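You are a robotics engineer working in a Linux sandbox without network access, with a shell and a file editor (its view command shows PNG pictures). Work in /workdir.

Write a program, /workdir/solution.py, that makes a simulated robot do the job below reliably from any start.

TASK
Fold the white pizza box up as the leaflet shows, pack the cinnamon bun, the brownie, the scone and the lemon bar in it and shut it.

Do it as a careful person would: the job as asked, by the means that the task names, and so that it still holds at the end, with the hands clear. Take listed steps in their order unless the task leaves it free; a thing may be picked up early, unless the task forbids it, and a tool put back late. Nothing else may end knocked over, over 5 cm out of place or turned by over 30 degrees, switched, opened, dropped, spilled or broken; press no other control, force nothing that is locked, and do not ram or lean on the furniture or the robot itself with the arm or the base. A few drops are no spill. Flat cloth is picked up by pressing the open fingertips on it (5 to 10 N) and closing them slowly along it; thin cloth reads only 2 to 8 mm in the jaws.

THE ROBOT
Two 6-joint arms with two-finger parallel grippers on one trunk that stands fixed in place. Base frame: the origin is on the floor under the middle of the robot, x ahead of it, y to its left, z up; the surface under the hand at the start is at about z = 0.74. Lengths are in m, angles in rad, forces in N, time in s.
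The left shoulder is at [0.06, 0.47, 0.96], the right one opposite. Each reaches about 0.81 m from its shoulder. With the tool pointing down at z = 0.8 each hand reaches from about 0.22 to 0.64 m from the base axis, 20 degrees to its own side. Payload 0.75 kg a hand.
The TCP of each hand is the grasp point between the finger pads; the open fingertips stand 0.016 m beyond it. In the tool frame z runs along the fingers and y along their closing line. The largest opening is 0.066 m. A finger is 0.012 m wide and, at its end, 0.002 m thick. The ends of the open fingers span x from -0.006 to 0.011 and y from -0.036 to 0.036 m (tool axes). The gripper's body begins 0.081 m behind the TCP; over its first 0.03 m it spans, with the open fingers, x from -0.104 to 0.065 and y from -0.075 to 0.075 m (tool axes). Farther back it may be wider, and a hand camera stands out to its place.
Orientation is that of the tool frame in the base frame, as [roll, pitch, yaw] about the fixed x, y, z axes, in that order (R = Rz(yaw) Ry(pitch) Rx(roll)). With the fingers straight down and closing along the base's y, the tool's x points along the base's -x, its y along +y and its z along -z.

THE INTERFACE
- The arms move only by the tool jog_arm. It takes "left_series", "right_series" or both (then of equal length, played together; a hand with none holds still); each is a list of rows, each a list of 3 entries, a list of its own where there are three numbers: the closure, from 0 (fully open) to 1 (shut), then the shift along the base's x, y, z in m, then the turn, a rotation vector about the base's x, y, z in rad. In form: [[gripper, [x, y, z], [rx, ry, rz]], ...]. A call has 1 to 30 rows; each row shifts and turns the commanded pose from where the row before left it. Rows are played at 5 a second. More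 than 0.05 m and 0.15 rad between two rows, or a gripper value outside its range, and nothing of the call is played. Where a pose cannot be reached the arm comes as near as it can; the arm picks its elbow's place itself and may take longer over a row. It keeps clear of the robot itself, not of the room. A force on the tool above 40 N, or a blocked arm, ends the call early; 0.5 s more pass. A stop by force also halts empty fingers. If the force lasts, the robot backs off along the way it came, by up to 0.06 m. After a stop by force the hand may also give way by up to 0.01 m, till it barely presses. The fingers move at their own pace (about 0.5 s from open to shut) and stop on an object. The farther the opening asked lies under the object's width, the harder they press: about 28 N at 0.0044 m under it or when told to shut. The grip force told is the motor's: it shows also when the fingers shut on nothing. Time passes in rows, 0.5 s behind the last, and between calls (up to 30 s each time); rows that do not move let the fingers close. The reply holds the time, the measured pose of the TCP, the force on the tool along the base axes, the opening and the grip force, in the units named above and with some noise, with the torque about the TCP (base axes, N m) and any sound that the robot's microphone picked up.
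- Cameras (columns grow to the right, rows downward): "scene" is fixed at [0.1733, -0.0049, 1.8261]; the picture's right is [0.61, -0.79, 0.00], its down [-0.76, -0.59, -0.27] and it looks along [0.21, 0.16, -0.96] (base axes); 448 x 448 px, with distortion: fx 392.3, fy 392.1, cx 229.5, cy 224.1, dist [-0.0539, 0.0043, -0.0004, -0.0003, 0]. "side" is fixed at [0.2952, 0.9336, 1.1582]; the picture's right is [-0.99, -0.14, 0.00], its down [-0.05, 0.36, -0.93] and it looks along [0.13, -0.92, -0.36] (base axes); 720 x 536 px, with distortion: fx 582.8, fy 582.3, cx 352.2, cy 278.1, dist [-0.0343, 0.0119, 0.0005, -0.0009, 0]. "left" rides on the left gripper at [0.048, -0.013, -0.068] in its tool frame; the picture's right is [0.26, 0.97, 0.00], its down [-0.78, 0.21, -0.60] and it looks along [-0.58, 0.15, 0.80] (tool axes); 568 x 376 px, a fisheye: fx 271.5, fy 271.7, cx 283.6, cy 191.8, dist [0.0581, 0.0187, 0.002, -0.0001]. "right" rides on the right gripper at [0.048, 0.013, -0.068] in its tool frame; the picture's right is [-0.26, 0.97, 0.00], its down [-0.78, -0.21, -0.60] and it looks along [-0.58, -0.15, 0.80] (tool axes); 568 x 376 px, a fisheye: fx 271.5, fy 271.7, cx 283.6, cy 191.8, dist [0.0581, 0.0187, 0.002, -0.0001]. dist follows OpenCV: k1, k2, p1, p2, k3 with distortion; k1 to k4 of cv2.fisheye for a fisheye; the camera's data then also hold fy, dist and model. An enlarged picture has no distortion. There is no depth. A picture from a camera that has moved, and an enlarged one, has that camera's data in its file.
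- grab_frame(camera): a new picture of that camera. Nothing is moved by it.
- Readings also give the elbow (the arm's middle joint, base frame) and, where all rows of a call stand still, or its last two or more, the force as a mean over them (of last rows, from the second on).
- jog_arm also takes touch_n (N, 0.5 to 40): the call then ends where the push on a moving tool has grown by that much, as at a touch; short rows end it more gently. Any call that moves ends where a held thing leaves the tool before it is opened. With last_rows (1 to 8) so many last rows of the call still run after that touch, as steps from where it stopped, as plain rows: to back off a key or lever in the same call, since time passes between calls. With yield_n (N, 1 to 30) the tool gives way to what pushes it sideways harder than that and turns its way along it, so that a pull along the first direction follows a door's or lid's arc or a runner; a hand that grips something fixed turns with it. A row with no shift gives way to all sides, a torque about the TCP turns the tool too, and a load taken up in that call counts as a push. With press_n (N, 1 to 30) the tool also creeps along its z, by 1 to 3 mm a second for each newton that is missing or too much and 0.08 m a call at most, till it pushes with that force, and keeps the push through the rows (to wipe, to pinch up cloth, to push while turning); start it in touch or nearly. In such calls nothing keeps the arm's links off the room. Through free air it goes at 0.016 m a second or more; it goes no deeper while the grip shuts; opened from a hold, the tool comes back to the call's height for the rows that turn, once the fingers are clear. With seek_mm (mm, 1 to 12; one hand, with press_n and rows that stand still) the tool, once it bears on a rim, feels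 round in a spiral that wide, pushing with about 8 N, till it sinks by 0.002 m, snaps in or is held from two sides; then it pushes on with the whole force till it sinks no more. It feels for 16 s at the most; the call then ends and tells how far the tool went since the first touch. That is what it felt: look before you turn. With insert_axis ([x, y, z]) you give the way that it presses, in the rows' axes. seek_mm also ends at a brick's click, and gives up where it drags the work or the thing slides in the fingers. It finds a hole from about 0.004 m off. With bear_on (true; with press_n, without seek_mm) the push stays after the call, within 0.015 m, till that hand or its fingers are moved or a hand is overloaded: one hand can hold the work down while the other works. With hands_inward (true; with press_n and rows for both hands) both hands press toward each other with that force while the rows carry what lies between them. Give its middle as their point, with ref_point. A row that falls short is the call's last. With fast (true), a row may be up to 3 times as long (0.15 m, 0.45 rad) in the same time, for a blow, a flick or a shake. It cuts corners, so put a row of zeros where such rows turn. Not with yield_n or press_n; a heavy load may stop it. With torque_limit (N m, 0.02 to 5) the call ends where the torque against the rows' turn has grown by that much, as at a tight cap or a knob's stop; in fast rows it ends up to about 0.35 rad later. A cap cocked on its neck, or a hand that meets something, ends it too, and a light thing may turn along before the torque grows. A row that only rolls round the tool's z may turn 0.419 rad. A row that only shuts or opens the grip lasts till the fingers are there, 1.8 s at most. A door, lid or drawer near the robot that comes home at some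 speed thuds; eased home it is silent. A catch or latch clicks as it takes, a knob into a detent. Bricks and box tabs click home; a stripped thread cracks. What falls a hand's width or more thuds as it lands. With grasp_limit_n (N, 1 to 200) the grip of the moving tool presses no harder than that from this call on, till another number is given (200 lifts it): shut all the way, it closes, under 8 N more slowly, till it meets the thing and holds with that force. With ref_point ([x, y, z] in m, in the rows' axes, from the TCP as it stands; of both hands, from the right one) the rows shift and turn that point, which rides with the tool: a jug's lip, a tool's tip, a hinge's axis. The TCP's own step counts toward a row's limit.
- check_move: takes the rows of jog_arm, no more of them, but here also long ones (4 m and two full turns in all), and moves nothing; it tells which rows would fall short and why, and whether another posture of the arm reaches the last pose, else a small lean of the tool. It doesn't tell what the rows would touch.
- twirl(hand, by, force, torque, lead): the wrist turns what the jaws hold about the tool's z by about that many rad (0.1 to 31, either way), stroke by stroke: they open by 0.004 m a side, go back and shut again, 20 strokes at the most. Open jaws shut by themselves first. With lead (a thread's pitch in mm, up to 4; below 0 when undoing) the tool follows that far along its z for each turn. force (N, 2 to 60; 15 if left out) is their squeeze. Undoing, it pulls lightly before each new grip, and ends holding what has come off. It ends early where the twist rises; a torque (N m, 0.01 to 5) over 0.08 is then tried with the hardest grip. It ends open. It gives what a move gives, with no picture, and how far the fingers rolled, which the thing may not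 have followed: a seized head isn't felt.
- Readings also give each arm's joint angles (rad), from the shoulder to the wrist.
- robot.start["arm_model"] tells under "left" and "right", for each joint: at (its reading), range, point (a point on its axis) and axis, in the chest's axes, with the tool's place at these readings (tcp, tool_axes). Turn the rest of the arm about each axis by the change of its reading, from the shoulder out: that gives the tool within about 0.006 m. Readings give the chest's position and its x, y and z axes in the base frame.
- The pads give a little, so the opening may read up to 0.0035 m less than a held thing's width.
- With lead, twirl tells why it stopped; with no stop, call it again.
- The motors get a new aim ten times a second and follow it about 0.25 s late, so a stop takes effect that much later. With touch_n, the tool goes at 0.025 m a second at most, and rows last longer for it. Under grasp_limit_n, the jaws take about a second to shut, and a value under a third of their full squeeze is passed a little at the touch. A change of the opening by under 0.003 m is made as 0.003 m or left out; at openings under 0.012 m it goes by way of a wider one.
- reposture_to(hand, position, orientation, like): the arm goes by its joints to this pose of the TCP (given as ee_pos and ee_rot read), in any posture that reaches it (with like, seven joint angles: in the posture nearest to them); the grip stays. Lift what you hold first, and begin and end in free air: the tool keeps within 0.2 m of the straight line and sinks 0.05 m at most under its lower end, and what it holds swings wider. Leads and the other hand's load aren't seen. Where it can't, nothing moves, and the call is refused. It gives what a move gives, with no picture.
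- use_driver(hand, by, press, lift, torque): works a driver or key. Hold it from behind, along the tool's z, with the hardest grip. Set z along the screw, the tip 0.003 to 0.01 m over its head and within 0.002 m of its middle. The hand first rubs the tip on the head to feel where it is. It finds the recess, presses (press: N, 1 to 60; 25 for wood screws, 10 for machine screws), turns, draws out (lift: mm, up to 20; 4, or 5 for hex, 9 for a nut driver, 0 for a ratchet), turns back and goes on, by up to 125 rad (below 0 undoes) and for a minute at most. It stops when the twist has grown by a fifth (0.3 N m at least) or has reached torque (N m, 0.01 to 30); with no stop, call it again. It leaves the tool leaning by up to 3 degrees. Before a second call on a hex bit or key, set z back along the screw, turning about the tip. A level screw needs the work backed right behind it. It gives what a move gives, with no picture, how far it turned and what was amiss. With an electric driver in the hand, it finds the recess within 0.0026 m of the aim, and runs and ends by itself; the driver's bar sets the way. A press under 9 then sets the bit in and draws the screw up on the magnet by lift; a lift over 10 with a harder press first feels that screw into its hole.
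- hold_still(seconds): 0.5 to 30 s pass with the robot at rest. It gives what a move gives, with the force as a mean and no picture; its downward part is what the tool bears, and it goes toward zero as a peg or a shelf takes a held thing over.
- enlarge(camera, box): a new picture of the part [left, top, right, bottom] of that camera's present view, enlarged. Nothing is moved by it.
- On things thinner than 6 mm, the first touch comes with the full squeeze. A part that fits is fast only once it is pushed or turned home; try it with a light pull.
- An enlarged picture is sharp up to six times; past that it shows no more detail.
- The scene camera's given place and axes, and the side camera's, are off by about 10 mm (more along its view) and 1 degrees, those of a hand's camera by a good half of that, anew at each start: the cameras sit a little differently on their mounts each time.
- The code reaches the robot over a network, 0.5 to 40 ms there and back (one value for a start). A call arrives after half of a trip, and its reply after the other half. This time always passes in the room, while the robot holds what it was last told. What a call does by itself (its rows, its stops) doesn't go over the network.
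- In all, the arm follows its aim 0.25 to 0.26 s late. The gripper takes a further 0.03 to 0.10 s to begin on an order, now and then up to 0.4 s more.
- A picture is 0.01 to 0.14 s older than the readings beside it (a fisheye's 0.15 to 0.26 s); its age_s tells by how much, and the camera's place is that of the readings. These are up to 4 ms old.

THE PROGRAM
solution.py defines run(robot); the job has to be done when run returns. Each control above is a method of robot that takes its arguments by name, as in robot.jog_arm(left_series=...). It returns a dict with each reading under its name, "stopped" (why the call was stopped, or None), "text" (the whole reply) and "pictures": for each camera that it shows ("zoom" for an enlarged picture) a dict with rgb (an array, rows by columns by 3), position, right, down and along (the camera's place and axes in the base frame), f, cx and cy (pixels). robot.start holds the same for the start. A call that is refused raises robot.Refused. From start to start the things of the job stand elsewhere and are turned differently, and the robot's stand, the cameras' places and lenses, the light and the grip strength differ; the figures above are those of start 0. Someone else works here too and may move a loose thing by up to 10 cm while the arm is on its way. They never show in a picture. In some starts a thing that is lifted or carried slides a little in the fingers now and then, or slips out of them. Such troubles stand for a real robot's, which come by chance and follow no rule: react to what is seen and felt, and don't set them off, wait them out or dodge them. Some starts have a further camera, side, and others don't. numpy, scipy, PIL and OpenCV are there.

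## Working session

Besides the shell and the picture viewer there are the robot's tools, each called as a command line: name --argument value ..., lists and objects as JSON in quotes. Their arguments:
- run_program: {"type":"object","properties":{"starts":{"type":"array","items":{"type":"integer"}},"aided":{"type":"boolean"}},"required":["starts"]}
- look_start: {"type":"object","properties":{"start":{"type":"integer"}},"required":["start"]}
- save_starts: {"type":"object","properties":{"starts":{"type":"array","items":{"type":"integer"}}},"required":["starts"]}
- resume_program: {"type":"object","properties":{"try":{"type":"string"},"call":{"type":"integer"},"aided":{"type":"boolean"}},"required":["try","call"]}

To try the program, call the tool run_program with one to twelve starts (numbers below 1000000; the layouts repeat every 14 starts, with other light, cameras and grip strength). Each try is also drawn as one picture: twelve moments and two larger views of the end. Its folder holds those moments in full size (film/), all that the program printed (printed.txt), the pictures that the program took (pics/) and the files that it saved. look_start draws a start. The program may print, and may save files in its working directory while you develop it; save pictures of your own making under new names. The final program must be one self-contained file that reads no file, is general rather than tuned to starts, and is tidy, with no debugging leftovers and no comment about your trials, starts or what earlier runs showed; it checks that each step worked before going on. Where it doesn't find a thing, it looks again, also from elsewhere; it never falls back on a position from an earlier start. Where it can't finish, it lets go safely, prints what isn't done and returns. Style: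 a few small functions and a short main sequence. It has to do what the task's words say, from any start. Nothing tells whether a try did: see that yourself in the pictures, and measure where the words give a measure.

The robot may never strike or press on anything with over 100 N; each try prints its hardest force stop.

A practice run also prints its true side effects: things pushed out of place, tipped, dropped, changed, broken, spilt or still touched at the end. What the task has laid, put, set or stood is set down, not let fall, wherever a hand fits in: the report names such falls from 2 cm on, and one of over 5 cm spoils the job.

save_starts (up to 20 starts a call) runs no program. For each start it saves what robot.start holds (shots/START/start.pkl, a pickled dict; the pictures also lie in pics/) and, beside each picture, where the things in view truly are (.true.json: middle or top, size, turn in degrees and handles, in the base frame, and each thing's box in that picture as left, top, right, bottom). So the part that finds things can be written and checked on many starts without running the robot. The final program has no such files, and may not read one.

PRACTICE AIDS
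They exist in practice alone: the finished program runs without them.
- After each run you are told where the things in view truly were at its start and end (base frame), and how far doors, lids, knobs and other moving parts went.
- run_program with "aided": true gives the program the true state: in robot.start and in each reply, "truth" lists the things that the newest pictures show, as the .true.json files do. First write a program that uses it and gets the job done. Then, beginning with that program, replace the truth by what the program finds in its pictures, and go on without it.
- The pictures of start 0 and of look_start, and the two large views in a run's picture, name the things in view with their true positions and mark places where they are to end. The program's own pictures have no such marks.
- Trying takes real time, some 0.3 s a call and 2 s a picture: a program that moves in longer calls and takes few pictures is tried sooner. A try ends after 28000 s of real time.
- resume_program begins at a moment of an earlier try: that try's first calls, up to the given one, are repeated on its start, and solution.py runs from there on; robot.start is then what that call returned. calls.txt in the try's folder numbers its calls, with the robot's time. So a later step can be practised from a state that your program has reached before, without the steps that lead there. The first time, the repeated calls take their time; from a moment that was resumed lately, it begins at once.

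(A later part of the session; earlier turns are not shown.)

```bash
cd /workdir; cat dev/steps.py
```

```text
from lib2 import *
sin=lambda d:np.sin(np.radians(d)); cos=lambda d:np.cos(np.radians(d))
X_,Y_=np.array([1,0]),np.array([0,1])
def rise(b,*hands,z=110):
    b.go(v=150,**{h:[b.a[h].aim.push((0,0,0)),b.a[h].aim.up(max(0,z-(b.a[h].aim.P[2]-TABLE)*1000))] for h in hands})
def slide(b,goal):
    box=b.box; L,R=orient((0,-25),X_),orient((0,10),X_)
    at=lambda z,F:dict(left=box.aim((0,160,z),L,50,0,(0,0,F)),right=box.aim((0,-100,z),R,50,0,(0,0,F)))
    b.swing(**at(60,0)); b.go(**{h:[a,at(3,-10)[h]] for h,a in at(3,0).items()})
    start=box.pose.copy(); way=[]
    for u in np.linspace(0,1,6):
        box.pose=start+u*(goal-start); w=at(3,-10); way.append(w)
        for a in w.values(): a.F[:2]=4*unit(goal[:2]-start[:2])
    b.go(v=60,**{h:[w[h] for w in way]+[at(3,0)[h]] for h in H}); b.show('slid')
    rise(b,*H,z=60); b.look('slid')
def side(b,s):
    box=b.box; n='side'+'NF'[s>0]
    hold=lambda z,*F:box.aim((22 if s<0 else -17,45 if s<0 else 30,z),orient((0,-40),X_),50 if s<0 else 44,0,*F)
    R=orient((7,0) if s<0 else (-7,0),X_)
    def tip(u,z,Y,op=66,out=0,up=0): return box.aim((s*(76.6+u),Y,z),R,op,s,(s*out,0,up))
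    def arc(t,r,Y,op,N,T): return tip(r*cos(t)+1.5*sin(t),r*sin(t),Y,op,-N*cos(t)-T*sin(t),T*cos(t)-N*sin(t))
    Y=0 if s<0 else -20
    b.go(v=150,left=[hold(65)],right=[tip(57,65,Y)])
    b.go(left=[hold(3),hold(3,(0,0,-19))],right=[tip(57,8,Y),tip(56,0,Y,up=-5)],v=70); b.show('down')
    b.go(v=30,left=[hold(3,(5*s,0,-19))],right=[tip(51,0,Y,out=-12,up=-6)]); b.show('in')
    b.go(v=20,right=[tip(51,0,Y,out=-12)]+[arc(t,50,Y,66,12,5) for t in (6,14,22)]); b.show('up')
    lag=0 if b.dry else np.clip(-1000*b.R.error()[2],0,14)
    b.go(v=20,right=[arc(t,50,Y,66,12,5+lag*0.4) for t in (28,35)]); b.show('up'); b.look('up'+n,**{n:35})
    b.go(v=60,left=[hold(3,(0,0,-19))],right=[tip(46,28,Y),tip(62,26,Y),tip(60,2,Y)]); b.look('rest'+n,**{n:14})
    R=orient((5,10) if s<0 else (-7,12),X_)
    b.go(v=40,left=[hold(3,(3*s,0,-19))],right=[tip(48,2,Y,50,-7),tip(42,12,Y,50,-8,1),tip(34,22,Y,45,-8,1),tip(23,30,Y,40,-8,1)]+[arc(t,38,Y,op,0,6) for t,op in ((75,35),(90,30),(105,30),(120,30),(135,25),(152 if s<0 else 158,20))])
    b.wait(5); b.show('over'); b.look('over'+n,**{n:150})
    b.go(v=80,left=[hold(3,(0,0,-15))],right=[arc(t,r,Y,op,0,0) for t,r,op in ((130,38,25),(110,38,25),(90,40,45),(75,42,50))]+[tip(12,70,Y,50)])
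    rise(b,'left',z=65); b.look('done'+n,**{n:88})
def ear(b,s,t):
    box=b.box; n='ear'+'NF'[s>0]+'bf'[t>0]; h=H[t<0]; R=orient((-3*s,-28 if t>0 else 8),X_)
    tip=lambda u,v,z,op,side,F=(0,0):box.aim((s*(76.6-u),t*(78.2+v),z),R,op,side,(-s*F[0],t*F[1],0))
    go=lambda v,*way:b.go(v=v,**{h:list(way)})
    go(150,tip(-32,45,68,50,s)); go(80,tip(-32,45,20,50,s),tip(-22,45,9,38,s))
    if t>0: R=orient((0,-30),X_)
    go(40,*[tip(46*sin(a)-2,46*cos(a)+7*sin(a),9,25,s,(3*cos(a),-3*sin(a))) for a in (0,20,40,60,80,100)])
    b.wait(2); b.show('A',[h]); b.look('A'+n,**{n:110})
    R=orient((0,-28 if t>0 else 5),X_)
    go(100,tip(46,25,12,25,s),tip(40,40,68,25,s),tip(38,58,68,64,-s),tip(38,50,16,64,-s)); b.look('B'+n,**{n:60})
    if t>0: R=orient((0,-30),X_)
    go(50,tip(40,20,16,64,-s),tip(40,0,16,64,-s,(0,-3)),tip(38,-18,16,58,-s,(0,-3)),tip(33,-30,16,45,-s,(0,-2)),tip(22,-36,16,23,-s))
    b.wait(4); b.show('pinch',[h]); b.look('pin'+n,**{n:145})
    go(80,tip(38,-20,16,60,-s),tip(40,10,20,62,-s),tip(40,20,68,62,-s)); b.look('done'+n,**{n:88})
def backears(b):
    hold=lambda z,*F:b.box.aim((0,30,z),orient((0,-40),X_),55,0,*F)
    b.go(v=150,left=[hold(65),hold(10)]); b.go(left=[hold(3,(0,0,-18))])
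    for s in (1,-1): ear(b,s,-1)
    rise(b,'left',z=70); b.go(v=150,left=[b.box.aim((0,130,80),orient((0,-30),X_),40)])
def rhold(b,z,F=(0,0,0),X=0): return b.box.aim((X,-16,z),orient((0,15),X_),46,0,F)
def seat(b):
    rise(b,'right',z=15); b.go(v=100,right=[rhold(b,12),rhold(b,3,(0,0,-18))])
def frontears(b):
    b.go(v=150,right=[rhold(b,70),rhold(b,10)]); shift(b,(0,80))
    for s in (1,-1): ear(b,s,1); b.mark('ear%d'%s)
def tilt(b,t):
    box=b.box; hold,lift=H[::t]; n='front' if t>0 else 'back'
    press=lambda z,F=0:box.aim((0,t*112,z),orient((0,-32 if t>0 else 22),X_),50,0,(0,0,F))
    def wall(a,op,z=26,F=0):
        X=-76.6-z*cos(box.ang['sideN'])
        return box.aim((X,t*(81.6-106*cos(a)+z*sin(a)),106*sin(a)+z*cos(a)),orient((6,t*(12-a/3)),X_),op,0,(0,0,F))
    b.go(v=150,**{hold:[press(80),press(10),press(3,-14)],lift:[wall(0,40,75),wall(0,40)]})
    b.go(**{lift:[wall(0,0)]*2},kw=dict(grasp_limit_n=12)); b.show('grip')
    b.go(v=60,**{lift:[wall(a,0,F=2) for a in (8,16,24,34)]}); b.wait(2); b.show('tilt'); b.look('tilt'+n,(0,0,40),**{n:34})
    b.go(v=60,**{lift:[wall(a,0) for a in (24,15)]}); rise(b,hold,z=80)
    b.go(v=60,**{lift:[wall(8,0),wall(1,0),wall(1,30),wall(0,30,75)]}); b.look('rest'+n,**{n:14})
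def raisefront(b):
    box=b.box; R=orient((0,-25),Y_)
    def tip(Y,z,op=55,F=(0,0)): return box.aim((-20,Y,z),R,op,1,(0,*F))
    def arc(t,r,N,T,op=55): return tip(81.6+r*cos(t)+1.5*sin(t),r*sin(t),op,(-N*cos(t)-T*sin(t),T*cos(t)-N*sin(t)))
    b.go(v=150,right=[rhold(b,75),rhold(b,10),rhold(b,3,(0,0,-18))],left=[tip(205,80),tip(205,10),tip(200,3)])
    b.go(v=50,left=[tip(176,4,55,(-2,0))]+[arc(t,r,0,3,55) for t,r in ((15,92),(30,92),(45,90),(60,86),(75,78),(92,68))]); b.wait(3); b.show('90'); b.look('90front',(0,60,20),front=90)
    b.go(v=80,left=[arc(t,r,0,0,55) for t,r in ((70,85),(50,100),(42,125))]+[tip(200,130,20)]); b.look('51front',(0,60,20),front=51)
def shift(b,d):
    b.go(right=[rhold(b,3,(0,0,-10))]); b.box.pose[:2]+=np.array(d)/1000; F=np.r_[7*unit(d),-10]
    a=b.R.aim; b.go(v=60,right=[a.push(F),rhold(b,3,F),rhold(b,3,(0,0,-10))]); b.show('shift'); b.look('shift',(0,60,20)); seat(b)
def roll(b):
    box=b.box; X=-20
    def tip(Y,z,lean,op,F=(0,0)): return box.aim((X,Y,z),orient((8,-lean),Y_),op,-1,(0,*F))
    b.go(v=100,left=[tip(175,120,27,50),tip(165,62,27,50)])
    b.go(v=50,left=[tip(150,62,27,50),tip(120,80,27,50,(-1,0)),tip(84,92,27,50,(-2,0)),tip(62,88,25,55,(-2,-2)),tip(46,78,24,58,(-1,-4)),tip(36,66,22,60,(0,-5))])
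    b.show('horiz'); b.look('horiz',(0,60,20),front=90,rim=60,inner=20)
    b.wait(3); b.go(v=30,left=[tip(54,77,25,50,(1,-3))])
    b.go(v=30,left=[tip(54,60,25,44,(0,-5))]); b.show('down'); b.look('down',(0,60,20))
    b.go(v=30,left=[tip(53,45,15,37,(1,-7))]); b.show('down'); b.look('down',(0,60,20),rim=80,inner=30)
    b.go(v=80,right=[rhold(b,3)]+[box.aim((0,Y,z),orient((0,a),X_),46) for Y,z,a in ((-18,25,27),(-30,62,30),(-90,100,20))])
    b.go(v=30,left=[tip(58,34,8,28,(1,-6))]); b.show('down'); b.look('down',(0,60,20))
    b.mark('wrapped')
    click(b)
def click(b):
    box=b.box; X=-20
    def tip(Y,z,lean,op,F=(0,0)): return box.aim((X,Y,z),orient((8,-lean),Y_),op,-1,(0,*F))
    b.go(v=30,left=[tip(59,14,0,27,(0,-3))])
    b.go(v=30,left=[tip(66,12,0,10),tip(74,12,0,0)],kw=dict(grasp_limit_n=200)); b.wait(1); b.show('pinch'); b.look('pinch',(0,60,20),inner=90,rim=90)
    b.go(v=30,left=[tip(78,12,0,0)]*2,kw=dict(grasp_limit_n=9)); b.wait(1); b.show('light'); b.look('light',(0,60,20))
    b.go(v=15,left=[tip(78,4,0,0,(0,-15))]); b.wait(1); b.show('dn'); b.look('dn',(0,60,20))
    b.go(v=60,left=[tip(62,16,0,32),tip(62,75,5,32)]); rise(b,'right',z=80); b.look('rolled',(0,60,20),front=90,rim=80,inner=99,sideN=89,sideF=89)
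def need(b,**rng):
    for n,(lo,hi) in rng.items():
        if not b.dry and not lo<=b.box.ang[n]<=hi: raise SystemExit('%s is %.0f'%(n,b.box.ang[n]))
def sides(b):
    for s in (-1,1):
        n='side'+'NF'[s>0]
        for k in range(3):
            side(b,s)
            if b.box.ang[n]>60: break
        need(b,**{n:(65,95)})

def grasp(box,n,G,axis,op,flip=1,F=(0,0,0),z=1.5,**ang):
    """fingertips on both faces of panel n, at the blank's point G, pointing along axis"""
    R,t=frames({**box.ang,**ang})[n]; B=box.axes()
    return Aim(box.world(R@[*G,z]+t),B@R@toolR([*axis,0],np.array([0,0,flip])),op/1000,0,B@R@np.array(F,float))
def front(b,op,z=18,F=0): return b.box.aim((-10,78.5,z),orient((12,0),Y_),op,0,(0,0,F))
def takefront(b):
    b.go(v=150,left=[front(b,36,75),front(b,36)]); b.go(left=[front(b,0)]*3,kw=dict(grasp_limit_n=200))
def tipto(b,*angles):
    way=[]
    for a in angles: b.box.tip=a; way.append(front(b,0,F=-6))
    return way
def lidlook(b,name,**expect):
    b.look(name,(0,-80,70),0.45,**expect)
def raiselid(b):
    box=b.box; flat=Box(box.pose)
    tip=lambda t,r=205,lean=45:flat.aim((0,-81.6-r*cos(t),r*sin(t)),orient((0,lean),Y_),0)
    b.go(left=tipto(b,8,16),right=[b.R.aim.up(20)]); b.swing(right=tip(20,290,25)); b.go(right=[tip(6,275),tip(6,225),tip(7)]); b.show('under'); b.look('under',(0,-200,40),0.45)
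    b.go(left=tipto(b,8,0),right=[tip(14),tip(20)])
    b.go(v=120,right=[tip(t,lean=45-t/6) for t in (30,40,55,70,85,96)]); b.wait(4); b.show('up'); lidlook(b,'lidup',back=90,lid=7)
    b.go(v=120,right=[tip(t,lean=45-t/6) for t in (80,65,50,35,25)]+[tip(25,280,25),tip(50,320,15)]); lidlook(b,'lidrest',back=37,lid=0)
    b.go(left=tipto(b,5,np.clip(46-box.ang['back'],5,25))); lidlook(b,'tipped')
def wing(b,s):
    box=b.box; n='wing'+'NF'[s>0]; g=30
    at=lambda a,op,d=0:grasp(box,n,(s*(90+d*sin(g)),-243-d*cos(g)),(-s*sin(g),cos(g)),op,-1,**{n:a})
    b.swing(right=at(25,62,65).up(20)); b.go(right=[at(25,62,65),at(20,62)]); b.look('at'+n,(0,-150,100),0.45)
    b.go(right=[at(20,0)]*3); b.show('grip')
    b.go(right=[at(a,0) for a in (40,55,70,85,100,112)]); b.wait(2); b.show('twist'); lidlook(b,'tw'+n,**{n:105})
    b.go(right=[at(a,0) for a in (95,80,62)]+[at(62,30),at(62,30,70)]); lidlook(b,'done'+n,**{n:58})
def flap(b):
    box=b.box; t0=box.ang['back']
    at=lambda op,Y=-296,**ang:grasp(box,'flap',(0,Y),(0,1),op,1,**ang)
    b.swing(right=at(60,-350,flap=15)); b.go(right=[at(60,flap=15)]); b.look('atflap',(0,-150,100),0.45)
    b.go(right=[at(0,flap=15)]*3); b.show('grip')
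    for a,t,f in ((box.tip*0.6,t0-5,45),(box.tip*0.3,t0-10,75),(0,t0-12,100),(0,t0-17,116)): b.go(left=tipto(b,a),right=[at(0,back=t,lid=0,flap=f)])
    b.wait(4); b.show('flap'); lidlook(b,'flap',back=t0-17,flap=116)
    b.go(right=[at(0,back=t,lid=0,flap=f) for t,f in ((t0-5,95),(t0+10,75),(t0+20,62))]+[at(40,back=t0+20,lid=0,flap=62),at(40,-350,back=t0+10,lid=0,flap=62)]); lidlook(b,'flaprest',back=t0,lid=0,flap=65)
def carry(b,goal):
    box=b.box; start=box.pose.copy(); way=[]
    for u in np.linspace(0,1,6): box.pose=start+u*(goal-start); way.append(front(b,0,19))
    b.go(left=way); b.go(left=[front(b,0),front(b,30),front(b,30,80)]); b.look('carried',(0,-80,70),0.45)
def onlid(box,X,s,w,R,op=0,side=0,F=(0,0,0),**ang):
    """s along the lid from its hinge, w off its inner face"""
    A,t=frames({**box.ang,**ang})['lid']; B=box.axes()
    return Aim(box.world(A@[X,-132.4-s,1.5+w]+t),B@R,op/1000,side,B@np.array(F,float))
def margin(h,aims):
    Q=[ik(h,a.tcp(),a.R) for a in aims]
    if any(q is None for q in Q): return -9
    Q=np.array(Q)
    if len(Q)>1 and abs(np.diff(Q[:,5])).max()>2: return -1
    return min(Q[:,2].min()-0.45,1.2-Q[:,1].max(),2.15-Q[:,4].max(),Q[:,4].min()-0.15,3-abs(Q[:,[3,5]]).max(),3-Q[:,2].max())
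def wingsin(b):
    box=b.box; t0=box.ang['back']; l0=box.ang['lid']; R={}; S={'left':-1,'right':1}
    for h,s in S.items():
        opts=[orient((-45*s,l),X_*f) for l in (-15,0,15,30) for f in (1,-1)]
        m=[margin(h,[onlid(box,s*X,105,26,A,back=t,lid=u) for X,t,u in ((115,t0,l0),(68,t0,l0),(68,89,l0),(68,89,35),(68,89,68),(105,89,68))]) for A in opts]
        print(h,np.round(m,2).tolist()); R[h]=opts[np.argmax(np.minimum(m,0.15)-[0.02,0.02,0,0,0.01,0.01,0.03,0.03])]
    def both(*way): return {h:[onlid(box,s*X,105,26,R[h],0,0,(-s*F,0,-down),**k) for X,F,down,k in way] for h,s in S.items()}
    b.swing(**{h:a[0].up(70) for h,a in both((125,0,0,{})).items()})
    b.go(**both((125,0,0,{}),(100,0,0,{}))); b.look('beside',(0,-80,70),0.45)
    b.go(v=30,**both((80,2,0,{}),(68,6,0,{}))); b.show('squeezed'); b.look('squeezed',(0,-80,70),0.45,wingN=103,wingF=103)
    b.go(v=60,**both(*[(68,6,1,dict(back=t,lid=l0)) for t in np.linspace(t0,89,5)[1:]])); b.show('upright'); b.look('upright',(0,-40,70),0.45,back=89)
    b.go(v=50,**both(*[(68,6,2,dict(back=89,lid=t)) for t in (24,30)])); b.show('l30'); b.look('l30',(0,-20,70),0.45,lid=30)
    b.go(v=50,**both(*[(68,6,2,dict(back=89,lid=t)) for t in (40,50,60,68)])); b.wait(3); b.show('l68'); b.look('l68',(0,0,70),0.35,lid=68)
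    b.zoom('side',(0,0,70),0.4,'l68'); b.mark('l68')
    k=dict(back=89,lid=68)
    b.go(v=50,**both((80,0,0,k),(110,0,0,k))); rise(b,*H,z=150); b.look('let',(0,0,70),0.35,wingN=88,wingF=88); b.zoom('side',(0,0,70),0.4,'let')
def crimp(b,last=158):
    box=b.box; t0=box.ang['back']; R=orient((0,10),Y_); n='flap'
    def at(u,w,k,op,N=0,D=0):
        A,t=frames({'back':t0*k})['lid']
        return box.aim(A@[0,-285-u,1.5+w]+t,R,op,-1,(0,N,-D))
    arc=lambda t,k,op,N,D,r=28:at(r*cos(t)+1.5*sin(t),r*sin(t)-1.5*cos(t),k,op,N,D)
    b.swing(right=at(40,80,1,40)); b.go(right=[at(40,23,1,40)]); b.look('by'+n,(0,-200,50),0.35)
    b.go(v=40,right=[at(24,23,1,40),at(14,24,.95,40,4),arc(90,.8,40,6,1),arc(105,.6,35,6,1)]); b.show('105'); b.look('105'+n,(0,-200,50),0.35,**{n:105})
    b.go(v=50,right=[arc(112,.3,30,6,2),arc(120,0,25,6,3),arc(135,0,25,5,5),arc(148,0,25,4,6),arc(last,0,25,3,7)]); b.wait(4); b.show('crimp'); b.look('crimp'+n,(0,-200,50),0.35,back=0,**{n:last})
    b.go(v=60,right=[arc(135,0.1,25,0,0),arc(105,0.2,25,0,0),at(15,35,0.3,40),at(25,90,0.3,40)]); b.look('square'+n,(0,-200,50),0.35,back=0,**{n:90})
def behind(box,t,s=128,off=0,F=0):
    e=t+box.tip; lean=np.interp(e,(30,90,180),(55,45,12)); w=-3-off-25*np.tan(np.radians(max(0,113-lean-e)))
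    return onlid(box,0,s,w,orient((0,lean+box.tip),Y_),F=(0,0,-F),back=min(t,90),lid=max(0,t-90))
def standlid(b):
    box=b.box
    b.go(left=tipto(b,6,12)); b.swing(right=behind(box,0,215).up(50)); b.go(right=[behind(box,0,195,8),behind(box,0,128,8)]); lidlook(b,'behind')
    for a,t in ((8,10),(4,20),(0,30)): b.go(left=tipto(b,a),right=[behind(box,t)])
    b.go(v=120,right=[behind(box,t) for t in (45,60,75,90,100,110,119)]); b.wait(4); lidlook(b,'l35',back=90,lid=34)
    b.go(v=120,right=[behind(box,t) for t in (110,90,75,60)]+[behind(box,60,128,40),behind(box,60,200,40)]); lidlook(b,'stands',back=42,lid=17)
def press(b):
    box=b.box; at=lambda t,F=0,off=0:behind(box,t,F=F,off=off)
    b.swing(right=at(155,off=70)); b.go(v=50,right=[at(155,off=15),at(160,1),at(168,3)]); b.look('l78',(0,0,70),0.35,lid=78); b.zoom('side',(0,0,70),0.35,'l78')
    b.go(v=30,right=[at(175,5),at(180,8),at(180,14)]); b.wait(5); b.show('pressed'); b.look('l90',(0,0,70),0.35,lid=90); b.zoom('side',(0,0,70),0.35,'l90'); b.mark('pressed')
    b.go(v=40,right=[at(180),at(170),at(160)]); rise(b,'right',z=180); b.wait(5); b.look('shut',(0,0,70),0.35); b.zoom('side',(0,0,70),0.35,'shut')
def flatten(b,n,last=158):
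    box=b.box; o,d,side={'wingN':((-72.2,-212),(-1,0),1),'wingF':((72.2,-212),(1,0),1),'flap':((0,-285),(0,-1),-1)}[n]; o,d=np.array(o),np.array(d)
    def at(u,z,lean,op,k=0,N=0,D=0): return box.aim((*(o+u*d),z),orient(lean*d,d*side),op,k*side,(*(-N*d),-D))
    held=lambda t:at(26*cos(t),1.5+26*sin(t),t-90,0)
    arc=lambda t,lean,op,N,D:at(26*cos(t)+1.5*sin(t),1.5+26*sin(t)-1.5*cos(t),lean,op,1,N,D)
    b.swing(right=at(8,85,0,54)); b.go(right=[at(8,26,0,54)]); b.look('by'+n,(0,-200,50),0.35)
    b.go(right=[at(4,27,0,25)]+[held(90)]*4,kw=dict(grasp_limit_n=200)); b.show('held'); b.look('held'+n,(0,-200,50),0.35,**{n:90})
    b.go(right=[held(t) for t in (103,116,130)]); b.show('twist'); b.look('tw'+n,(0,-200,50),0.35,**{n:125})
    b.go(v=30,w=0.4,right=[arc(131,38,10,2,5),arc(133,25,20,2,6),arc(136,10,28,2,7)]); b.show('open'); b.look('op'+n,(0,-200,50),0.35,**{n:135})
    b.go(v=30,right=[arc(148,4,30,2,7),arc(last,0,30,2,8)]); b.wait(4); b.show('crimp'); b.look('crimp'+n,(0,-200,50),0.35,back=0,**{n:last})
    b.go(v=60,right=[arc(135,0,32,0,0),arc(105,0,35,0,0),at(15,32,0,45,1),at(18,85,0,45,1)]); b.look('square'+n,(0,-200,50),0.35,back=0,**{n:90})
def standlid(b):
    box=b.box
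    b.go(right=[b.R.aim.up(40)]); b.swing(right=behind(box,0,230,-110)); b.go(left=tipto(b,6,12),right=[behind(box,0,215,-20)]); b.go(right=[behind(box,0,195,8),behind(box,0,128,8)]); lidlook(b,'behind')
    for a,t in ((8,10),(4,20),(0,30)): b.go(left=tipto(b,a),right=[behind(box,t)])
    b.go(v=120,right=[behind(box,t) for t in (45,60,75,90,100,112)]); b.wait(3)
    b.go(v=120,right=[behind(box,t) for t in (90,75,60,45)]+[behind(box,45,128,35),behind(box,45,200,35)])
    b.go(left=[front(b,30),front(b,30,80)]); lidlook(b,'stands',back=42,lid=8)
def shut(b):
    box=b.box; at=lambda t,F=0,off=0:behind(box,t,F=F,off=off); t0=box.ang['back']+0.7*box.ang['lid']
    rim=lambda z,F=0,Y=83:box.aim((0,Y,z),orient((0,-30),X_),50,0,(0,0,-F))
    b.go(left=[rim(85),rim(56),rim(51,9)],right=[behind(box,t0,200,30),at(t0,off=25)]); b.show('rim'); b.look('rim',(0,0,70),0.45)
    b.go(v=120,right=[at(t) for t in np.linspace(t0,90,4)]+[at(100),at(110),at(120)]); b.show('l30'); lidlook(b,'l30',back=90,lid=30); b.mark('l30')
    b.go(v=60,right=[at(t,1) for t in (128,136,144,152)]); b.look('l62',(0,0,70),0.35,lid=62); b.zoom('side',(0,0,70),0.35,'l62'); b.mark('l62')
    b.go(left=[rim(56),rim(70,0,110),rim(80,0,170)]); b.look('free',(0,0,70),0.35)
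    b.go(v=40,right=[at(t,2) for t in (160,168)]); b.look('l78',(0,0,70),0.35,lid=78); b.zoom('side',(0,0,70),0.35,'l78')
    b.go(v=30,right=[at(175,3),at(180,6),at(180,14)]); b.wait(5); b.show('pressed'); b.look('l90',(0,0,70),0.35,lid=90); b.zoom('side',(0,0,70),0.35,'l90'); b.mark('pressed')
    b.go(v=40,right=[at(180),at(170),at(160)]); b.look('eased',(0,0,70),0.35);  rise(b,'right',z=180); b.wait(5); b.look('shut',(0,0,70),0.35); b.zoom('side',(0,0,70),0.35,'shut')
def drag(b,goal):
    box=b.box; start=box.pose.copy(); way=[]
    for u in np.linspace(0,1,6): box.pose=start+u*(goal-start); way.append(front(b,0,19))
    b.go(left=way+[front(b,0,F=-6)]); b.look('dragged',(0,-120,30),0.45)
```

```bash
cd /workdir; cat dev/kin.py dev/cam.py dev/model.py dev/clear.py dev/dry.py dev/mont.py; cat runs/051_start1/printed.txt | cut -c1-200
```

```text
import numpy as np
from scipy.spatial.transform import Rotation as Rot
SH={'left':np.array([0.06,0.47,0.96]),'right':np.array([0.06,-0.47,0.96])}
SG={'left':np.array([-1,1,1,-1,1,-1.]),'right':np.ones(6)}
L1=np.hypot(0.05955,0.3); A1=np.arctan2(0.05955,0.3); L2=0.3; L3=0.1997
LO=np.array([-3.05,-1.815,0.035,-3.05,-1.83,-3.05]); HI=np.array([3.05,1.2217,3.1,3.05,2.199,3.05])
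RT=np.array([[0,0,1],[0,1,0],[-1,0,0.]])
def rx(a): c,s=np.cos(a),np.sin(a); return np.array([[1,0,0],[0,c,-s],[0,s,c]])
def ry(a): c,s=np.cos(a),np.sin(a); return np.array([[c,0,s],[0,1,0],[-s,0,c]])
def rz(a): c,s=np.cos(a),np.sin(a); return np.array([[c,-s,0],[s,c,0],[0,0,1]])
def rv(v): return Rot.from_rotvec(v).as_matrix()
def lg(R): return Rot.from_matrix(R).as_rotvec()
def unit(v): v=np.asarray(v,float); return v/np.linalg.norm(v)
def joints(r,h): return np.array(r[h+'_joint angles'])[[0,1,3,4,5,6]]*SG[h]
def pose(r,h): return np.array(r[h+'_ee_pos']),Rot.from_euler('xyz',r[h+'_ee_rot']).as_matrix()
def chain(h,q):
    R0=rz(q[0]); e=SH[h]+R0@ry(q[1]+A1)@[0,0,L1]
    R2=R0@ry(q[1]+q[2]-np.pi/2); w=e+R2[:,0]*L2
    R3=R2@rx(q[3]); R4=R3@ry(q[4]); R=R4@rx(q[5])@RT
    p=w+R[:,2]*L3
    return p,R,np.array([SH[h],SH[h],e,w,w,w]),np.array([[0,0,1],R0[:,1],R0[:,1],R2[:,0],R3[:,1],R4[:,0]])
def fk(h,q): return chain(h,q)[:2]
def jac(h,q):
    p,R,P,A=chain(h,q); return np.vstack([np.cross(A,p-P).T,A.T])
def ik(h,p,R,near=None):
    w=p-R[:,2]*L3-SH[h]; d=np.linalg.norm(w)
    if d>L1+L2-1e-6: return None
    q0=np.arctan2(w[1],w[0]); r=np.hypot(w[0],w[1])
    up=np.arctan2(r,w[2])-np.arccos((L1**2+d*d-L2**2)/(2*L1*d))
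    q1=up-A1; q2=np.pi-np.arccos((L1**2+L2**2-d*d)/(2*L1*L2))+A1
    M=(rz(q0)@ry(q1+q2-np.pi/2)).T@R@RT.T
    q4=np.arccos(np.clip(M[0,0],-1,1)); q3=np.arctan2(M[1,0],-M[2,0]); q5=np.arctan2(M[0,1],M[0,2])
    return np.array([q0,q1,q2,q3,q4,q5])
def toolR(z,y):
    z=unit(z); y=unit(y-z*np.dot(y,z)); return np.c_[np.cross(y,z),y,z]
import numpy as np, cv2
def project(p, X):
    """world points -> pixels for a picture dict"""
    X=np.asarray(X,float)
    d=X-p['position']
    c=np.stack([d@p['right'],d@p['down'],d@p['along']],-1)
    return cam_project(p,c)
def cam_project(p,c):
    x,y,z=c[...,0],c[...,1],c[...,2]
    fy=p.get('fy',p['f']); m=p.get('model'); k=p.get('dist')
    if m=='fisheye':
        r=np.hypot(x,y)+1e-12; t=np.arctan2(r,z)
        td=t*(1+k[0]*t**2+k[1]*t**4+k[2]*t**6+k[3]*t**8)
        a,b=x/r*td,y/r*td
    else:
        a,b=x/z,y/z
        if k is not None:
            r2=a*a+b*b; g=1+k[0]*r2+k[1]*r2**2+k[4]*r2**3
            a,b=a*g+2*k[2]*a*b+k[3]*(r2+2*a*a), b*g+k[2]*(r2+2*b*b)+2*k[3]*a*b
    return np.stack([p['cx']+p['f']*a,p['cy']+fy*b],-1)
def topview(p,z,x0,x1,y0,y1,res):
    xs=np.arange(x1,x0,-res); ys=np.arange(y1,y0,-res)
    X,Y=np.meshgrid(xs,ys,indexing='ij')
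    uv=project(p,np.stack([X,Y,np.full_like(X,z)],-1)).astype('f4')
    return cv2.remap(np.ascontiguousarray(p['rgb']),uv[...,0],uv[...,1],cv2.INTER_CUBIC)
def cam_rays(p,uv):
    uv=np.asarray(uv,float); k=p.get('dist')
    a=(uv[...,0]-p['cx'])/p['f']; b=(uv[...,1]-p['cy'])/p.get('fy',p['f'])
    if p.get('model')=='fisheye':
        td=np.hypot(a,b)+1e-12; t=td.copy()
        for _ in range(20): t=td/(1+k[0]*t**2+k[1]*t**4+k[2]*t**6+k[3]*t**8)
        return np.stack([a/td*np.sin(t),b/td*np.sin(t),np.cos(t)],-1)
    x,y=a,b
    if k is not None:
        for _ in range(10):
            r2=x*x+y*y; g=1+k[0]*r2+k[1]*r2**2; x,y=a/g,b/g
    return np.stack([x,y,np.ones_like(x)],-1)
import numpy as np
from kin import *
TABLE=0.74
def _panels():
    def both(half): return half+[(-x,y) for x,y in half[::-1]]
    P={'floor':(None,(0,0),(0,0),both([(76.6,81.6),(76.6,-81.6)])),
       'front':('floor',(0,81.6),(0,1),both([(78.1,132.6),(78.1,81.6)])),
       'rim':('front',(0,132.6),(0,1),both([(73.9,139.4),(73.9,132.6)])),
       'inner':('rim',(0,139.4),(0,1),both([(24,187.2),(27,190.3),(57,190.3),(60,187.2),(70.8,187.2),(73.9,139.4)])),
       'back':('floor',(0,-81.6),(0,-1),both([(76.6,-81.6),(76.6,-132.4)])),
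       'lid':('back',(0,-132.4),(0,-1),both([(72.4,-132.4),(72.4,-285)])),
       'flap':('lid',(0,-285),(0,-1),both([(66.8,-285),(55,-325.8)]))}
    for s,n in ((-1,'N'),(1,'F')):
        def m(pts,t=1): return [(s*x,t*y) for x,y in pts][::s*t]
        P['side'+n]=('floor',(s*76.6,0),(s,0),m([(76.6,78.3),(127.7,78.3),(127.7,-78.3),(76.6,-78.3)]))
        for t,e in ((1,'f'),(-1,'b')):
            P['ear'+n+e]=('side'+n,(0,t*78.2),(0,t),m([(79.7,136.7),(115.5,136.7),(125.8,116.8),(125.8,78.2),(79.7,78.2)],t))
        P['wing'+n]=('lid',(s*72.2,0),(s,0),m([(72.2,-138.2),(80,-140),(88.5,-145.5),(96,-153.7),(105.5,-167.5),(114.8,-185.7),(114.8,-260.2),(72.2,-277)]))
    return P
PANELS=_panels()
def frames(ang):
    """each panel's (R,t): flat blank coordinates (mm) -> box frame"""
    T={}
    for n,(par,o,d,_) in PANELS.items():
        if par is None: T[n]=(np.eye(3),np.zeros(3)); continue
        o=np.array([*o,1.5]); R=rv(np.radians(ang.get(n,0))*np.array([d[1],-d[0],0.])); A,a=T[par]
        T[n]=(A@R,A@(o-R@o)+a)
    return T
def polys(ang,z=1.5):
    return {n:np.c_[PANELS[n][3],np.full(len(PANELS[n][3]),z)]@R.T+t for n,(R,t) in frames(ang).items()}
NAMES={'right side':'sideN','left side':'sideF','right front ear':'earNf','right back ear':'earNb','left front ear':'earFf','left back ear':'earFb','front wall':'front','wall top':'rim','inner wall':'inner','back wall':'back','lid':'lid','right lid wing':'wingN','left lid wing':'wingF','lid flap':'flap'}
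"""clearance checks and drawings (development only)"""
import numpy as np, cv2
from scipy.spatial import cKDTree
from model import *
def _box(x0,x1,y0,y1,z0,z1,st=0.006):
    g=[np.linspace(a,b,max(2,int((b-a)/st)+2)) for a,b in ((x0,x1),(y0,y1),(z0,z1))]
    P=np.stack(np.meshgrid(*g,indexing='ij'),-1).reshape(-1,3)
    e=np.zeros(len(P),bool)
    for k in range(3): e|=(P[:,k]==g[k][0])|(P[:,k]==g[k][-1])
    return P[e]
BODY={'rail':_box(-.02,.03,-.075,.075,-.111,-.078),'house':_box(-.028,.028,-.03,.03,-.2,-.111),'d405':np.r_[_box(-.118,-.065,-.022,.022,-.155,-.098),_box(-.07,-.02,-.015,.015,-.14,-.11)]}
def _finger():
    P=[]
    zs=[-.078,-.055,-.035,.016]
    for z in np.linspace(-.078,.016,24):
        x0,x1,y0,y1=[np.interp(z,zs,v) for v in ([-.036,-.030,-.022,-.0025],[.03,.033,.026,.0095],[.007,.007,.005,0],[.028,.028,.023,.0015])]
        P+=[[x,y,z] for x in np.linspace(x0,x1,6) for y in (y0,y1)]+[[x,(y0+y1)/2,z] for x in (x0,x1)]
    return np.array(P)
FING=_finger()
def parts(h,p,R,op,q=None):
    s=0.013*(1 if h=='right' else -1)
    D=dict(BODY,fish=_box(.03,.065,s-.014,s+.014,-.095,-.06))
    D['f+']=FING+[0,op/2,0]; D['f-']=(FING+[0,op/2,0])*[1,-1,1]
    D={k:v@R.T+p for k,v in D.items()}
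    if q is not None:
        _,_,P,_=chain(h,q); e,w=P[2],P[3]; a=unit(w-e); u=unit(np.cross(a,[0.1,0.2,1])); v=np.cross(a,u)
        D['fore']=np.array([e+t*(w-e)+0.033*(np.cos(k)*u+np.sin(k)*v) for t in np.linspace(0,1.08,30) for k in np.arange(12)*0.524])
    return D
def handhand(A,B):
    best=(9,'')
    for a,P in A.items():
        t=cKDTree(P)
        for b,Q in B.items(): best=min(best,(t.query(Q)[0].min(),a+'/'+b))
    return best
def static(A):
    best=(9,'')
    for a,P in A.items():
        if a[0]=='f' and a[1] in '+-': d=9
        else: d=P[:,2].min()-TABLE
        best=min(best,(d,a+'/table'))
        dx,dz=P[:,0]-0.2,P[:,2]-0.833
        best=min(best,(np.where((dx<0)&(dz<0),np.maximum(dx,dz),np.hypot(np.maximum(dx,0),np.maximum(dz,0))).min(),a+'/platform'))
    return best
def tobox(P,box): return (P-box.world([0,0,0]))@box.axes()*1000
def topanels(A,fr,ang,thr=8):
    out=[]
    for n,(R,t) in frames(ang).items():
        poly=np.array(PANELS[n][3],'f4')
        for a,P in A.items():
            L=(tobox(P,fr)-t)@R; dz=np.abs(L[:,2]-1.5)-1.5
            k=(dz<thr)&(L[:,:2]>poly.min(0)-thr).all(1)&(L[:,:2]<poly.max(0)+thr).all(1)
            if not k.any(): continue
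            dp=np.array([-cv2.pointPolygonTest(poly,(float(x),float(y)),True) for x,y in L[k,:2]])
            d=np.hypot(np.maximum(dp,0),np.maximum(dz[k],0)).min()
            if d<thr: out.append((round(d),a+'/'+n))
    return sorted(out)
def draw(hands,fr,ang,title='',k=0.8,size=(400,300)):
    ims=[]
    for ax,org in (((1,0),(0.58,0.5)),((1,2),(0.58,0.92)),((0,2),(0.5,0.92))):
        im=np.full((size[1],size[0],3),255,'u1')
        sg=np.array([1,1 if ax[1]==0 else -1])
        f=lambda P:(P[:,ax]*sg*k+np.array(org)*size).astype('i4')
        for h,A in hands.items():
            for P in A.values(): cv2.polylines(im,[cv2.convexHull(f(tobox(P,fr)))],True,(200,60,0) if h=='left' else (0,0,200))
        for P in polys(ang).values(): cv2.polylines(im,[f(P)],True,(0,130,0))
        cv2.rectangle(im,(0,0),size,(0,0,0)); ims.append(im)
    cv2.putText(ims[0],title,(3,14),0,0.45,(0,0,0))
    return np.hstack(ims)
import sys; sys.path.append('/workdir/dev')
from lib2 import *
import clear as C
class Dry:
    dry=True
    def __init__(s):
        s.start=pickle.load(open('/workdir/shots/1/start.pkl','rb')); s.st=dict(s.start,text='',stopped=None); s.ims=[]; s.worst={}; s.rows=0; s.q={}
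    def hands(s,b): return {h:C.parts(h,*a.true(a.des),a.aim.op,a.des+a.off) for h,a in b.a.items()}
    def see(s,b):
        s.rows+=1; A=s.hands(b); w=s.worst
        for h,a in b.a.items():
            w[h[0]]=min(w.get(h[0],(9,'')),C.static(A[h])); s.st[h+'_joint angles']=np.insert(a.des*SG[h],2,0); s.q.setdefault(h,[]).append(a.des)
        if s.rows%2==0 and np.linalg.norm(b.L.true(b.L.des)[0]-b.R.true(b.R.des)[0])<0.4: w['hh']=min(w.get('hh',(9,'')),C.handhand(A['left'],A['right']))
    def snap(s,b,name):
        A=s.hands(b); s.worst['hh']=min(s.worst.get('hh',(9,'')),C.handhand(A['left'],A['right']))
        Q={h:np.array(q) for h,q in s.q.items()}
        print('%-8s'%name,'xmax %d'%(1000*max(P[:,0].max() for a in A.values() for P in a.values())),'%3.0fs'%(s.rows*0.2),' '.join('%d:%s'%(v[0]*1000,v[1]) for k,v in s.worst.items() if v[0]<0.03),'|',*['%s el%.2f p%.2f r%.1f..%.1f'%(h[0],q[:,2].min(),q[:,4].min(),q[:,5].min(),q[:,5].max()) for h,q in Q.items()],'|',*[h[0]+':'+','.join('%d:%s'%x for x in C.topanels(A[h],b.box,b.box.ang)) for h in H])
        s.worst={}; s.q={}; s.ims.append((name,C.draw(A,b.box,b.box.ang,name)))
    def jog_arm(s,**k): return s.st
    def hold_still(s,seconds): s.rows+=int(seconds*5); return s.st
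    def reposture_to(s,hand,like,**k): s.st[hand+'_joint angles']=like; return s.st
    def save(s,names):
        ims=[im for n,im in s.ims if n in names]
        if ims: cv2.imwrite('/workdir/tmp/m.png',np.vstack(ims))
import sys,glob,cv2,numpy as np
fs=sorted(glob.glob(sys.argv[1]+'/z*.png')); cols=int(sys.argv[2]); w=int(sys.argv[3])
if len(sys.argv)>4: fs=[fs[i] for i in eval(sys.argv[4]) if i<len(fs)]
ims=[]
for f in fs:
    im=cv2.imread(f); k=min(w/im.shape[1],w*0.75/im.shape[0]); im=cv2.resize(im,None,fx=k,fy=k,interpolation=cv2.INTER_AREA)
    c=np.zeros((int(w*0.75)+1,w+1,3),'u1'); c[:im.shape[0],:im.shape[1]]=im
    cv2.putText(c,f.split('/')[-1][1:-4],(3,14),0,0.5,(0,0,255),1); ims.append(c)
ims+=[ims[0]*0]*(-len(ims)%cols)
cv2.imwrite('/workdir/tmp/m.png',np.vstack([np.hstack(ims[i:i+cols]) for i in range(0,len(ims),cols)]))
   T1 byflap [406.9 -66.2  -0.8] flap=91 wingF=90 wingN=87 
held 415.6 | l err [-0.2  2.8 -1.8] F [  2  -3 -11] op 8.3 | r err [1.3 0.1 2.7] F [ 5  3 -1] op 1.8
   T2 heldflap [406.9 -66.1  -0.8] flap=89 lid=-1 wingF=90 wingN=87 ~back=1 
twist 417.4 | l err [-0.2  2.8 -1.8] F [ 2 -2 -9] op 8.3 | r err [ 0.3 -0.8  2.5] F [ 4  4 -2] op 1.8
   T3 twflap [406.8 -66.1  -0.9] flap=128 lid=-1 wingF=90 wingN=87 ~back=1 
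open 419.8 | l err [-0.7  3.5 -2.9] F [  2  -3 -10] op 8.3 | r err [-2.9 -0.5 -1.9] F [-4 -1  2] op 27.8
   T4 opflap [406.8 -66.2  -1. ] flap=139 lid=-1 wingF=90 wingN=87 
crimp 425.5 | l err [-0.5  3.2 -2.9] F [  1  -2 -10] op 8.3 | r err [-2.8 -1.9  1.2] F [  0   3 -20] op 31.5
   T5 crimpflap [406.7 -66.2  -1. ] flap=172 wingF=90 wingN=87 
   T6 squareflap [406.8 -66.2  -1. ] flap=101 wingF=90 wingN=87 
MARK flap call 250
   T7 behind [405.2 -62.6  -0.5] flap=101 wingF=90 wingN=87 ~back=1 tip 11
   T8 stands [405.9 -60.   -0.2] flap=101 lid=6 wingF=90 wingN=87 ~back=39 
MARK stands call 263
rim 454.4 | l err [-2.3  4.2 -4.3] F [  3  -3 -13] op 49.9 | r err [0.6 1.1 1.1] F [-2  1 -2] op 0.0
   T9 rim [405.9 -60.   -0.2] flap=101 lid=6 wingF=90 wingN=87 ~back=39 
l30 457.8 | l err [-2.3  4.2 -4.3] F [  2  -2 -13] op 49.7 | r err [ 3.4 -1.9  2.9] F [4 5 0] op 0.0
   T10 l30 [406.  -59.7  -0.2] flap=101 lid=27 wingF=90 wingN=87 ~back=90 
MARK l30 call 267
   T11 l62 [406.  -59.8  -0.2] flap=101 lid=59 wingF=90 wingN=87 ~back=90 
MARK l62 call 270
   T13 free [404.1 -51.8  -0. ] flap=101 lid=58 wingF=90 wingN=87 ~back=90 
   T14 l78 [402.8 -46.9   0.6] flap=101 lid=75 wingF=90 wingN=87 ~back=90 
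pressed 471.5 | l err [-1.3  1.3  1.8] F [-4  3  2] op 49.9 | r err [-0.5 -5.1 -7.9] F [ -3  -3 -16] op 0.0
   T16 l90 [399.4 -45.8   0.9] flap=103 lid=92 wingF=90 wingN=88 ~back=90 
MARK pressed call 279
   T18 eased [399.  -44.7   1. ] flap=101 lid=74 wingF=90 wingN=87 ~back=85 
   T19 shut [399.1 -44.4   1.1] flap=101 lid=54 wingF=90 wingN=87 ~back=49 
```

```bash
cd /workdir; python3 dev/mont.py runs/051_start1 4 400 "[7,9,10,11,13,14,15,16,17,18,19]"; ls tmp
```

```text
cal.pkl
d.pkl
d1.py
d2.py
d3.py
m.png
m2.png
p.sh
s1.py
s2.py
s3.py
s4.py
```

View /workdir/tmp/m.png

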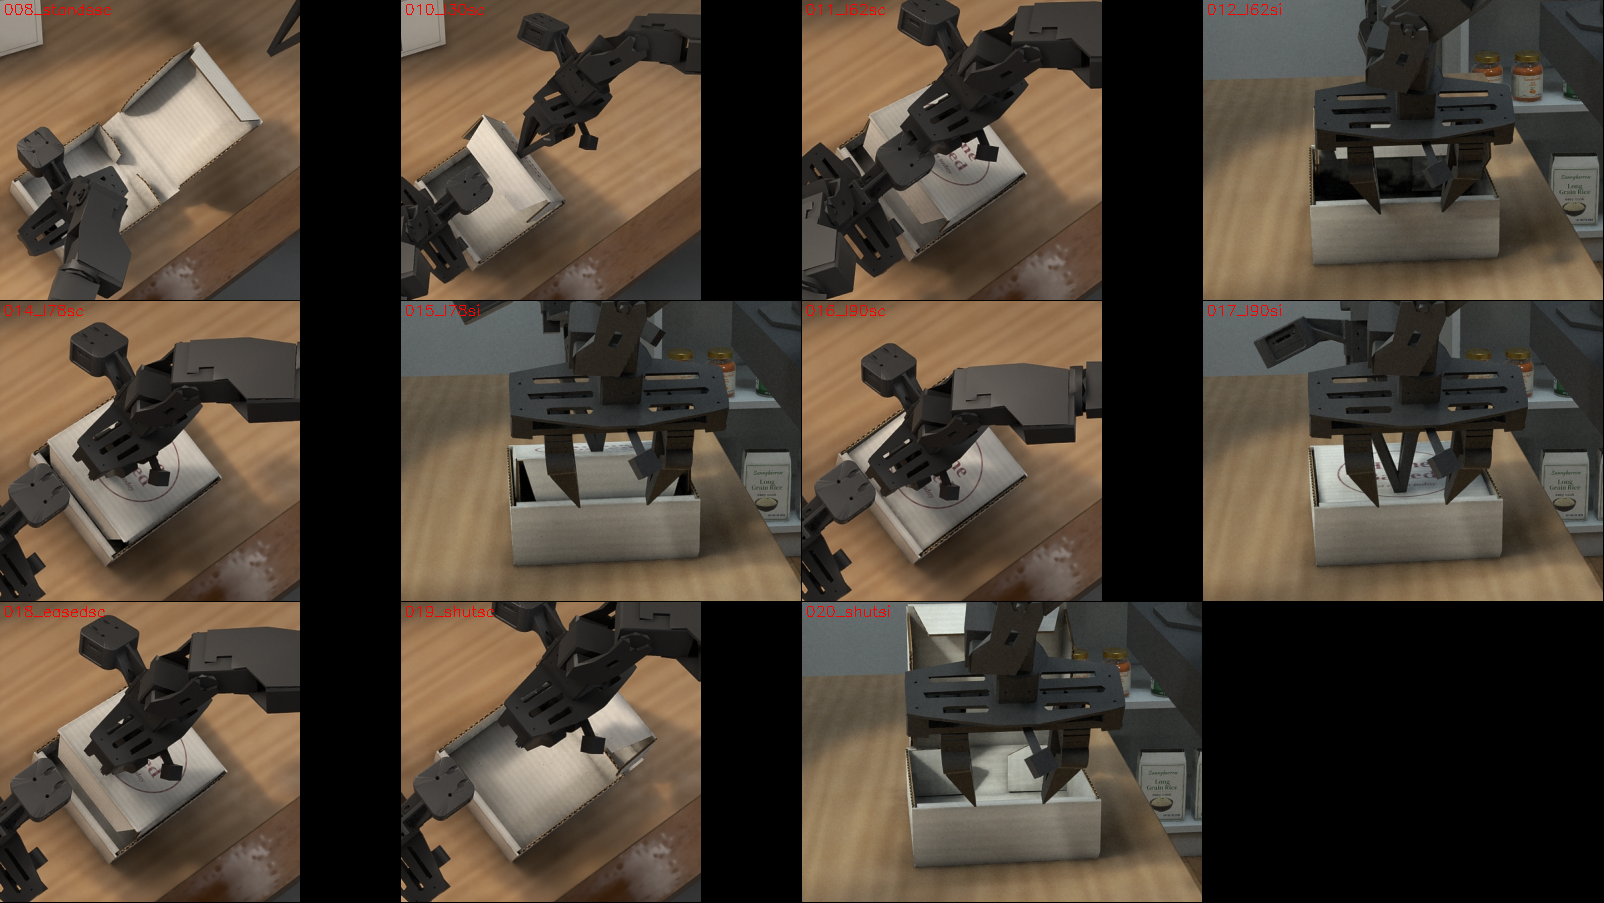

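```bash
cd /workdir; cat runs/051_start1/calls.txt | tail -50 | cut -c1-220; python3 -c "
import pickle
d=pickle.load(open('runs/051_start1/016_l90sc.pkl','rb'))
for t in d['truth']: print(t)
"
```

```text
236 409.6 s enlarge
237 412.6 s jog_arm
238 413.7 s jog_arm
239 413.7 s enlarge
240 415.6 s jog_arm
241 415.6 s enlarge
242 417.4 s jog_arm
243 417.4 s enlarge
244 419.8 s jog_arm
245 419.8 s enlarge
246 421.0 s jog_arm
247 425.5 s hold_still
248 425.5 s enlarge
249 428.3 s jog_arm
250 428.3 s enlarge
251 429.5 s jog_arm
252 432.6 s jog_arm
253 433.7 s jog_arm
254 435.4 s jog_arm
255 435.4 s enlarge
256 436.4 s jog_arm
257 437.1 s jog_arm
258 437.8 s jog_arm
259 441.2 s jog_arm
260 444.7 s hold_still
261 448.5 s jog_arm
262 450.2 s jog_arm
263 450.2 s enlarge
264 454.4 s jog_arm
265 454.4 s enlarge
266 457.8 s jog_arm
267 457.8 s enlarge
268 460.0 s jog_arm
269 460.0 s enlarge
270 460.0 s enlarge
271 462.2 s jog_arm
272 462.2 s enlarge
273 464.0 s jog_arm
274 464.0 s enlarge
275 464.0 s enlarge
276 466.0 s jog_arm
277 471.5 s hold_still
278 471.5 s enlarge
279 471.5 s enlarge
280 473.9 s jog_arm
281 473.9 s enlarge
282 475.2 s jog_arm
283 480.8 s hold_still
284 480.8 s enlarge
285 480.8 s enlarge
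{'name': 'white pizza box', 'centre': [0.399, -0.046, 0.741], 'size': [0.153, 0.163, 0.003], 'yaw': -179.0, 'tilt': 0, 'foot_top_z': [0.74, 0.743]}
{'name': 'cinnamon bun', 'centre': [0.442, 0.301, 0.762], 'size': [0.054, 0.054, 0.025], 'yaw': 17.0, 'tilt': 0, 'foot_top_z': [0.75, 0.775]}
{'name': 'white pizza box inside', 'top': [0.399, -0.048, 0.743], 'size': [0.126, 0.126], 'yaw': -179.0}
{'name': 'brownie', 'centre': [0.356, 0.277, 0.761], 'size': [0.048, 0.048, 0.023], 'yaw': 23.0, 'tilt': 0, 'foot_top_z': [0.75, 0.772]}
{'name': 'scone', 'centre': [0.328, 0.365, 0.763], 'size': [0.049, 0.049, 0.027], 'yaw': 37.0, 'tilt': 0, 'foot_top_z': [0.75, 0.777]}
{'name': 'lemon bar', 'centre': [0.414, 0.39, 0.76], 'size': [0.056, 0.038, 0.019], 'yaw': 102.0, 'tilt': 0, 'foot_top_z': [0.75, 0.769]}
{'name': 'white pizza box wall top', 'centre': [0.398, 0.032, 0.793], 'moves': 'turns', 'axis': [1.0, 0.02, 0.0], 'pivot': [0.398, 0.036, 0.792], 'now': 81.6, 'shut_open': [90.0, 0.0]}
{'name': 'white pizza box lid', 'centre': [0.4, -0.051, 0.789], 'moves': 'turns', 'axis': [-1.0, -0.02, 0.0], 'pivot': [0.401, -0.127, 0.792], 'now': 92.5, 'shut_open': [90.0, 0.0]}
{'name': 'white pizza box lid flap', 'centre': [0.398, 0.02, 0.764], 'handles': [[0.398, 0.016, 0.751]], 'moves': 'turns', 'axis': [-1.0, -0.02, 0.0], 'pivot': [0.398, 0.026, 0.785], 'now': 103.2, 'shut_open': [90.0, 0.0]}
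{'name': 'white pizza box inner wall', 'centre': [0.398, 0.029, 0.768], 'handles': [[0.398, 0.028, 0.751]], 'moves': 'turns', 'axis': [1.0, 0.02, 0.0], 'pivot': [0.398, 0.029, 0.794], 'now': 97.5, 'shut_open': [90.0, 0.0]}
{'name': 'white pizza box front wall', 'centre': [0.398, 0.036, 0.767], 'moves': 'turns', 'axis': [1.0, 0.02, 0.0], 'pivot': [0.398, 0.036, 0.741], 'now': 89.5, 'shut_open': [90.0, 0.0]}
{'name': 'white pizza box right front ear', 'centre': [0.351, 0.032, 0.767], 'handles': [[0.374, 0.032, 0.763]], 'moves': 'turns', 'axis': [0.01, 0.0, -1.0], 'pivot': [0.322, 0.031, 0.768], 'now': 89.6, 'shut_open': [90.0, 0.0]}
{'name': 'white pizza box left lid wing', 'centre': [0.471, -0.047, 0.769], 'handles': [[0.471, -0.036, 0.753]], 'moves': 'turns', 'axis': [-0.02, 1.0, -0.05], 'pivot': [0.471, -0.049, 0.789], 'now': 90.4, 'shut_open': [90.0, 0.0]}
{'name': 'white pizza box left side', 'centre': [0.476, -0.045, 0.767], 'moves': 'turns', 'axis': [0.02, -1.0, 0.0], 'pivot': [0.476, -0.045, 0.741], 'now': 89.5, 'shut_open': [90.0, 0.0]}
{'name': 'white pizza box right lid wing', 'centre': [0.327, -0.05, 0.769], 'handles': [[0.326, -0.038, 0.753]], 'moves': 'turns', 'axis': [0.02, -1.0, 0.05], 'pivot': [0.328, -0.052, 0.789], 'now': 88.0, 'shut_open': [90.0, 0.0]}
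{'name': 'white pizza box right side', 'centre': [0.323, -0.047, 0.767], 'moves': 'turns', 'axis': [-0.02, 1.0, 0.0], 'pivot': [0.323, -0.047, 0.741], 'now': 89.5, 'shut_open': [90.0, 0.0]}
```

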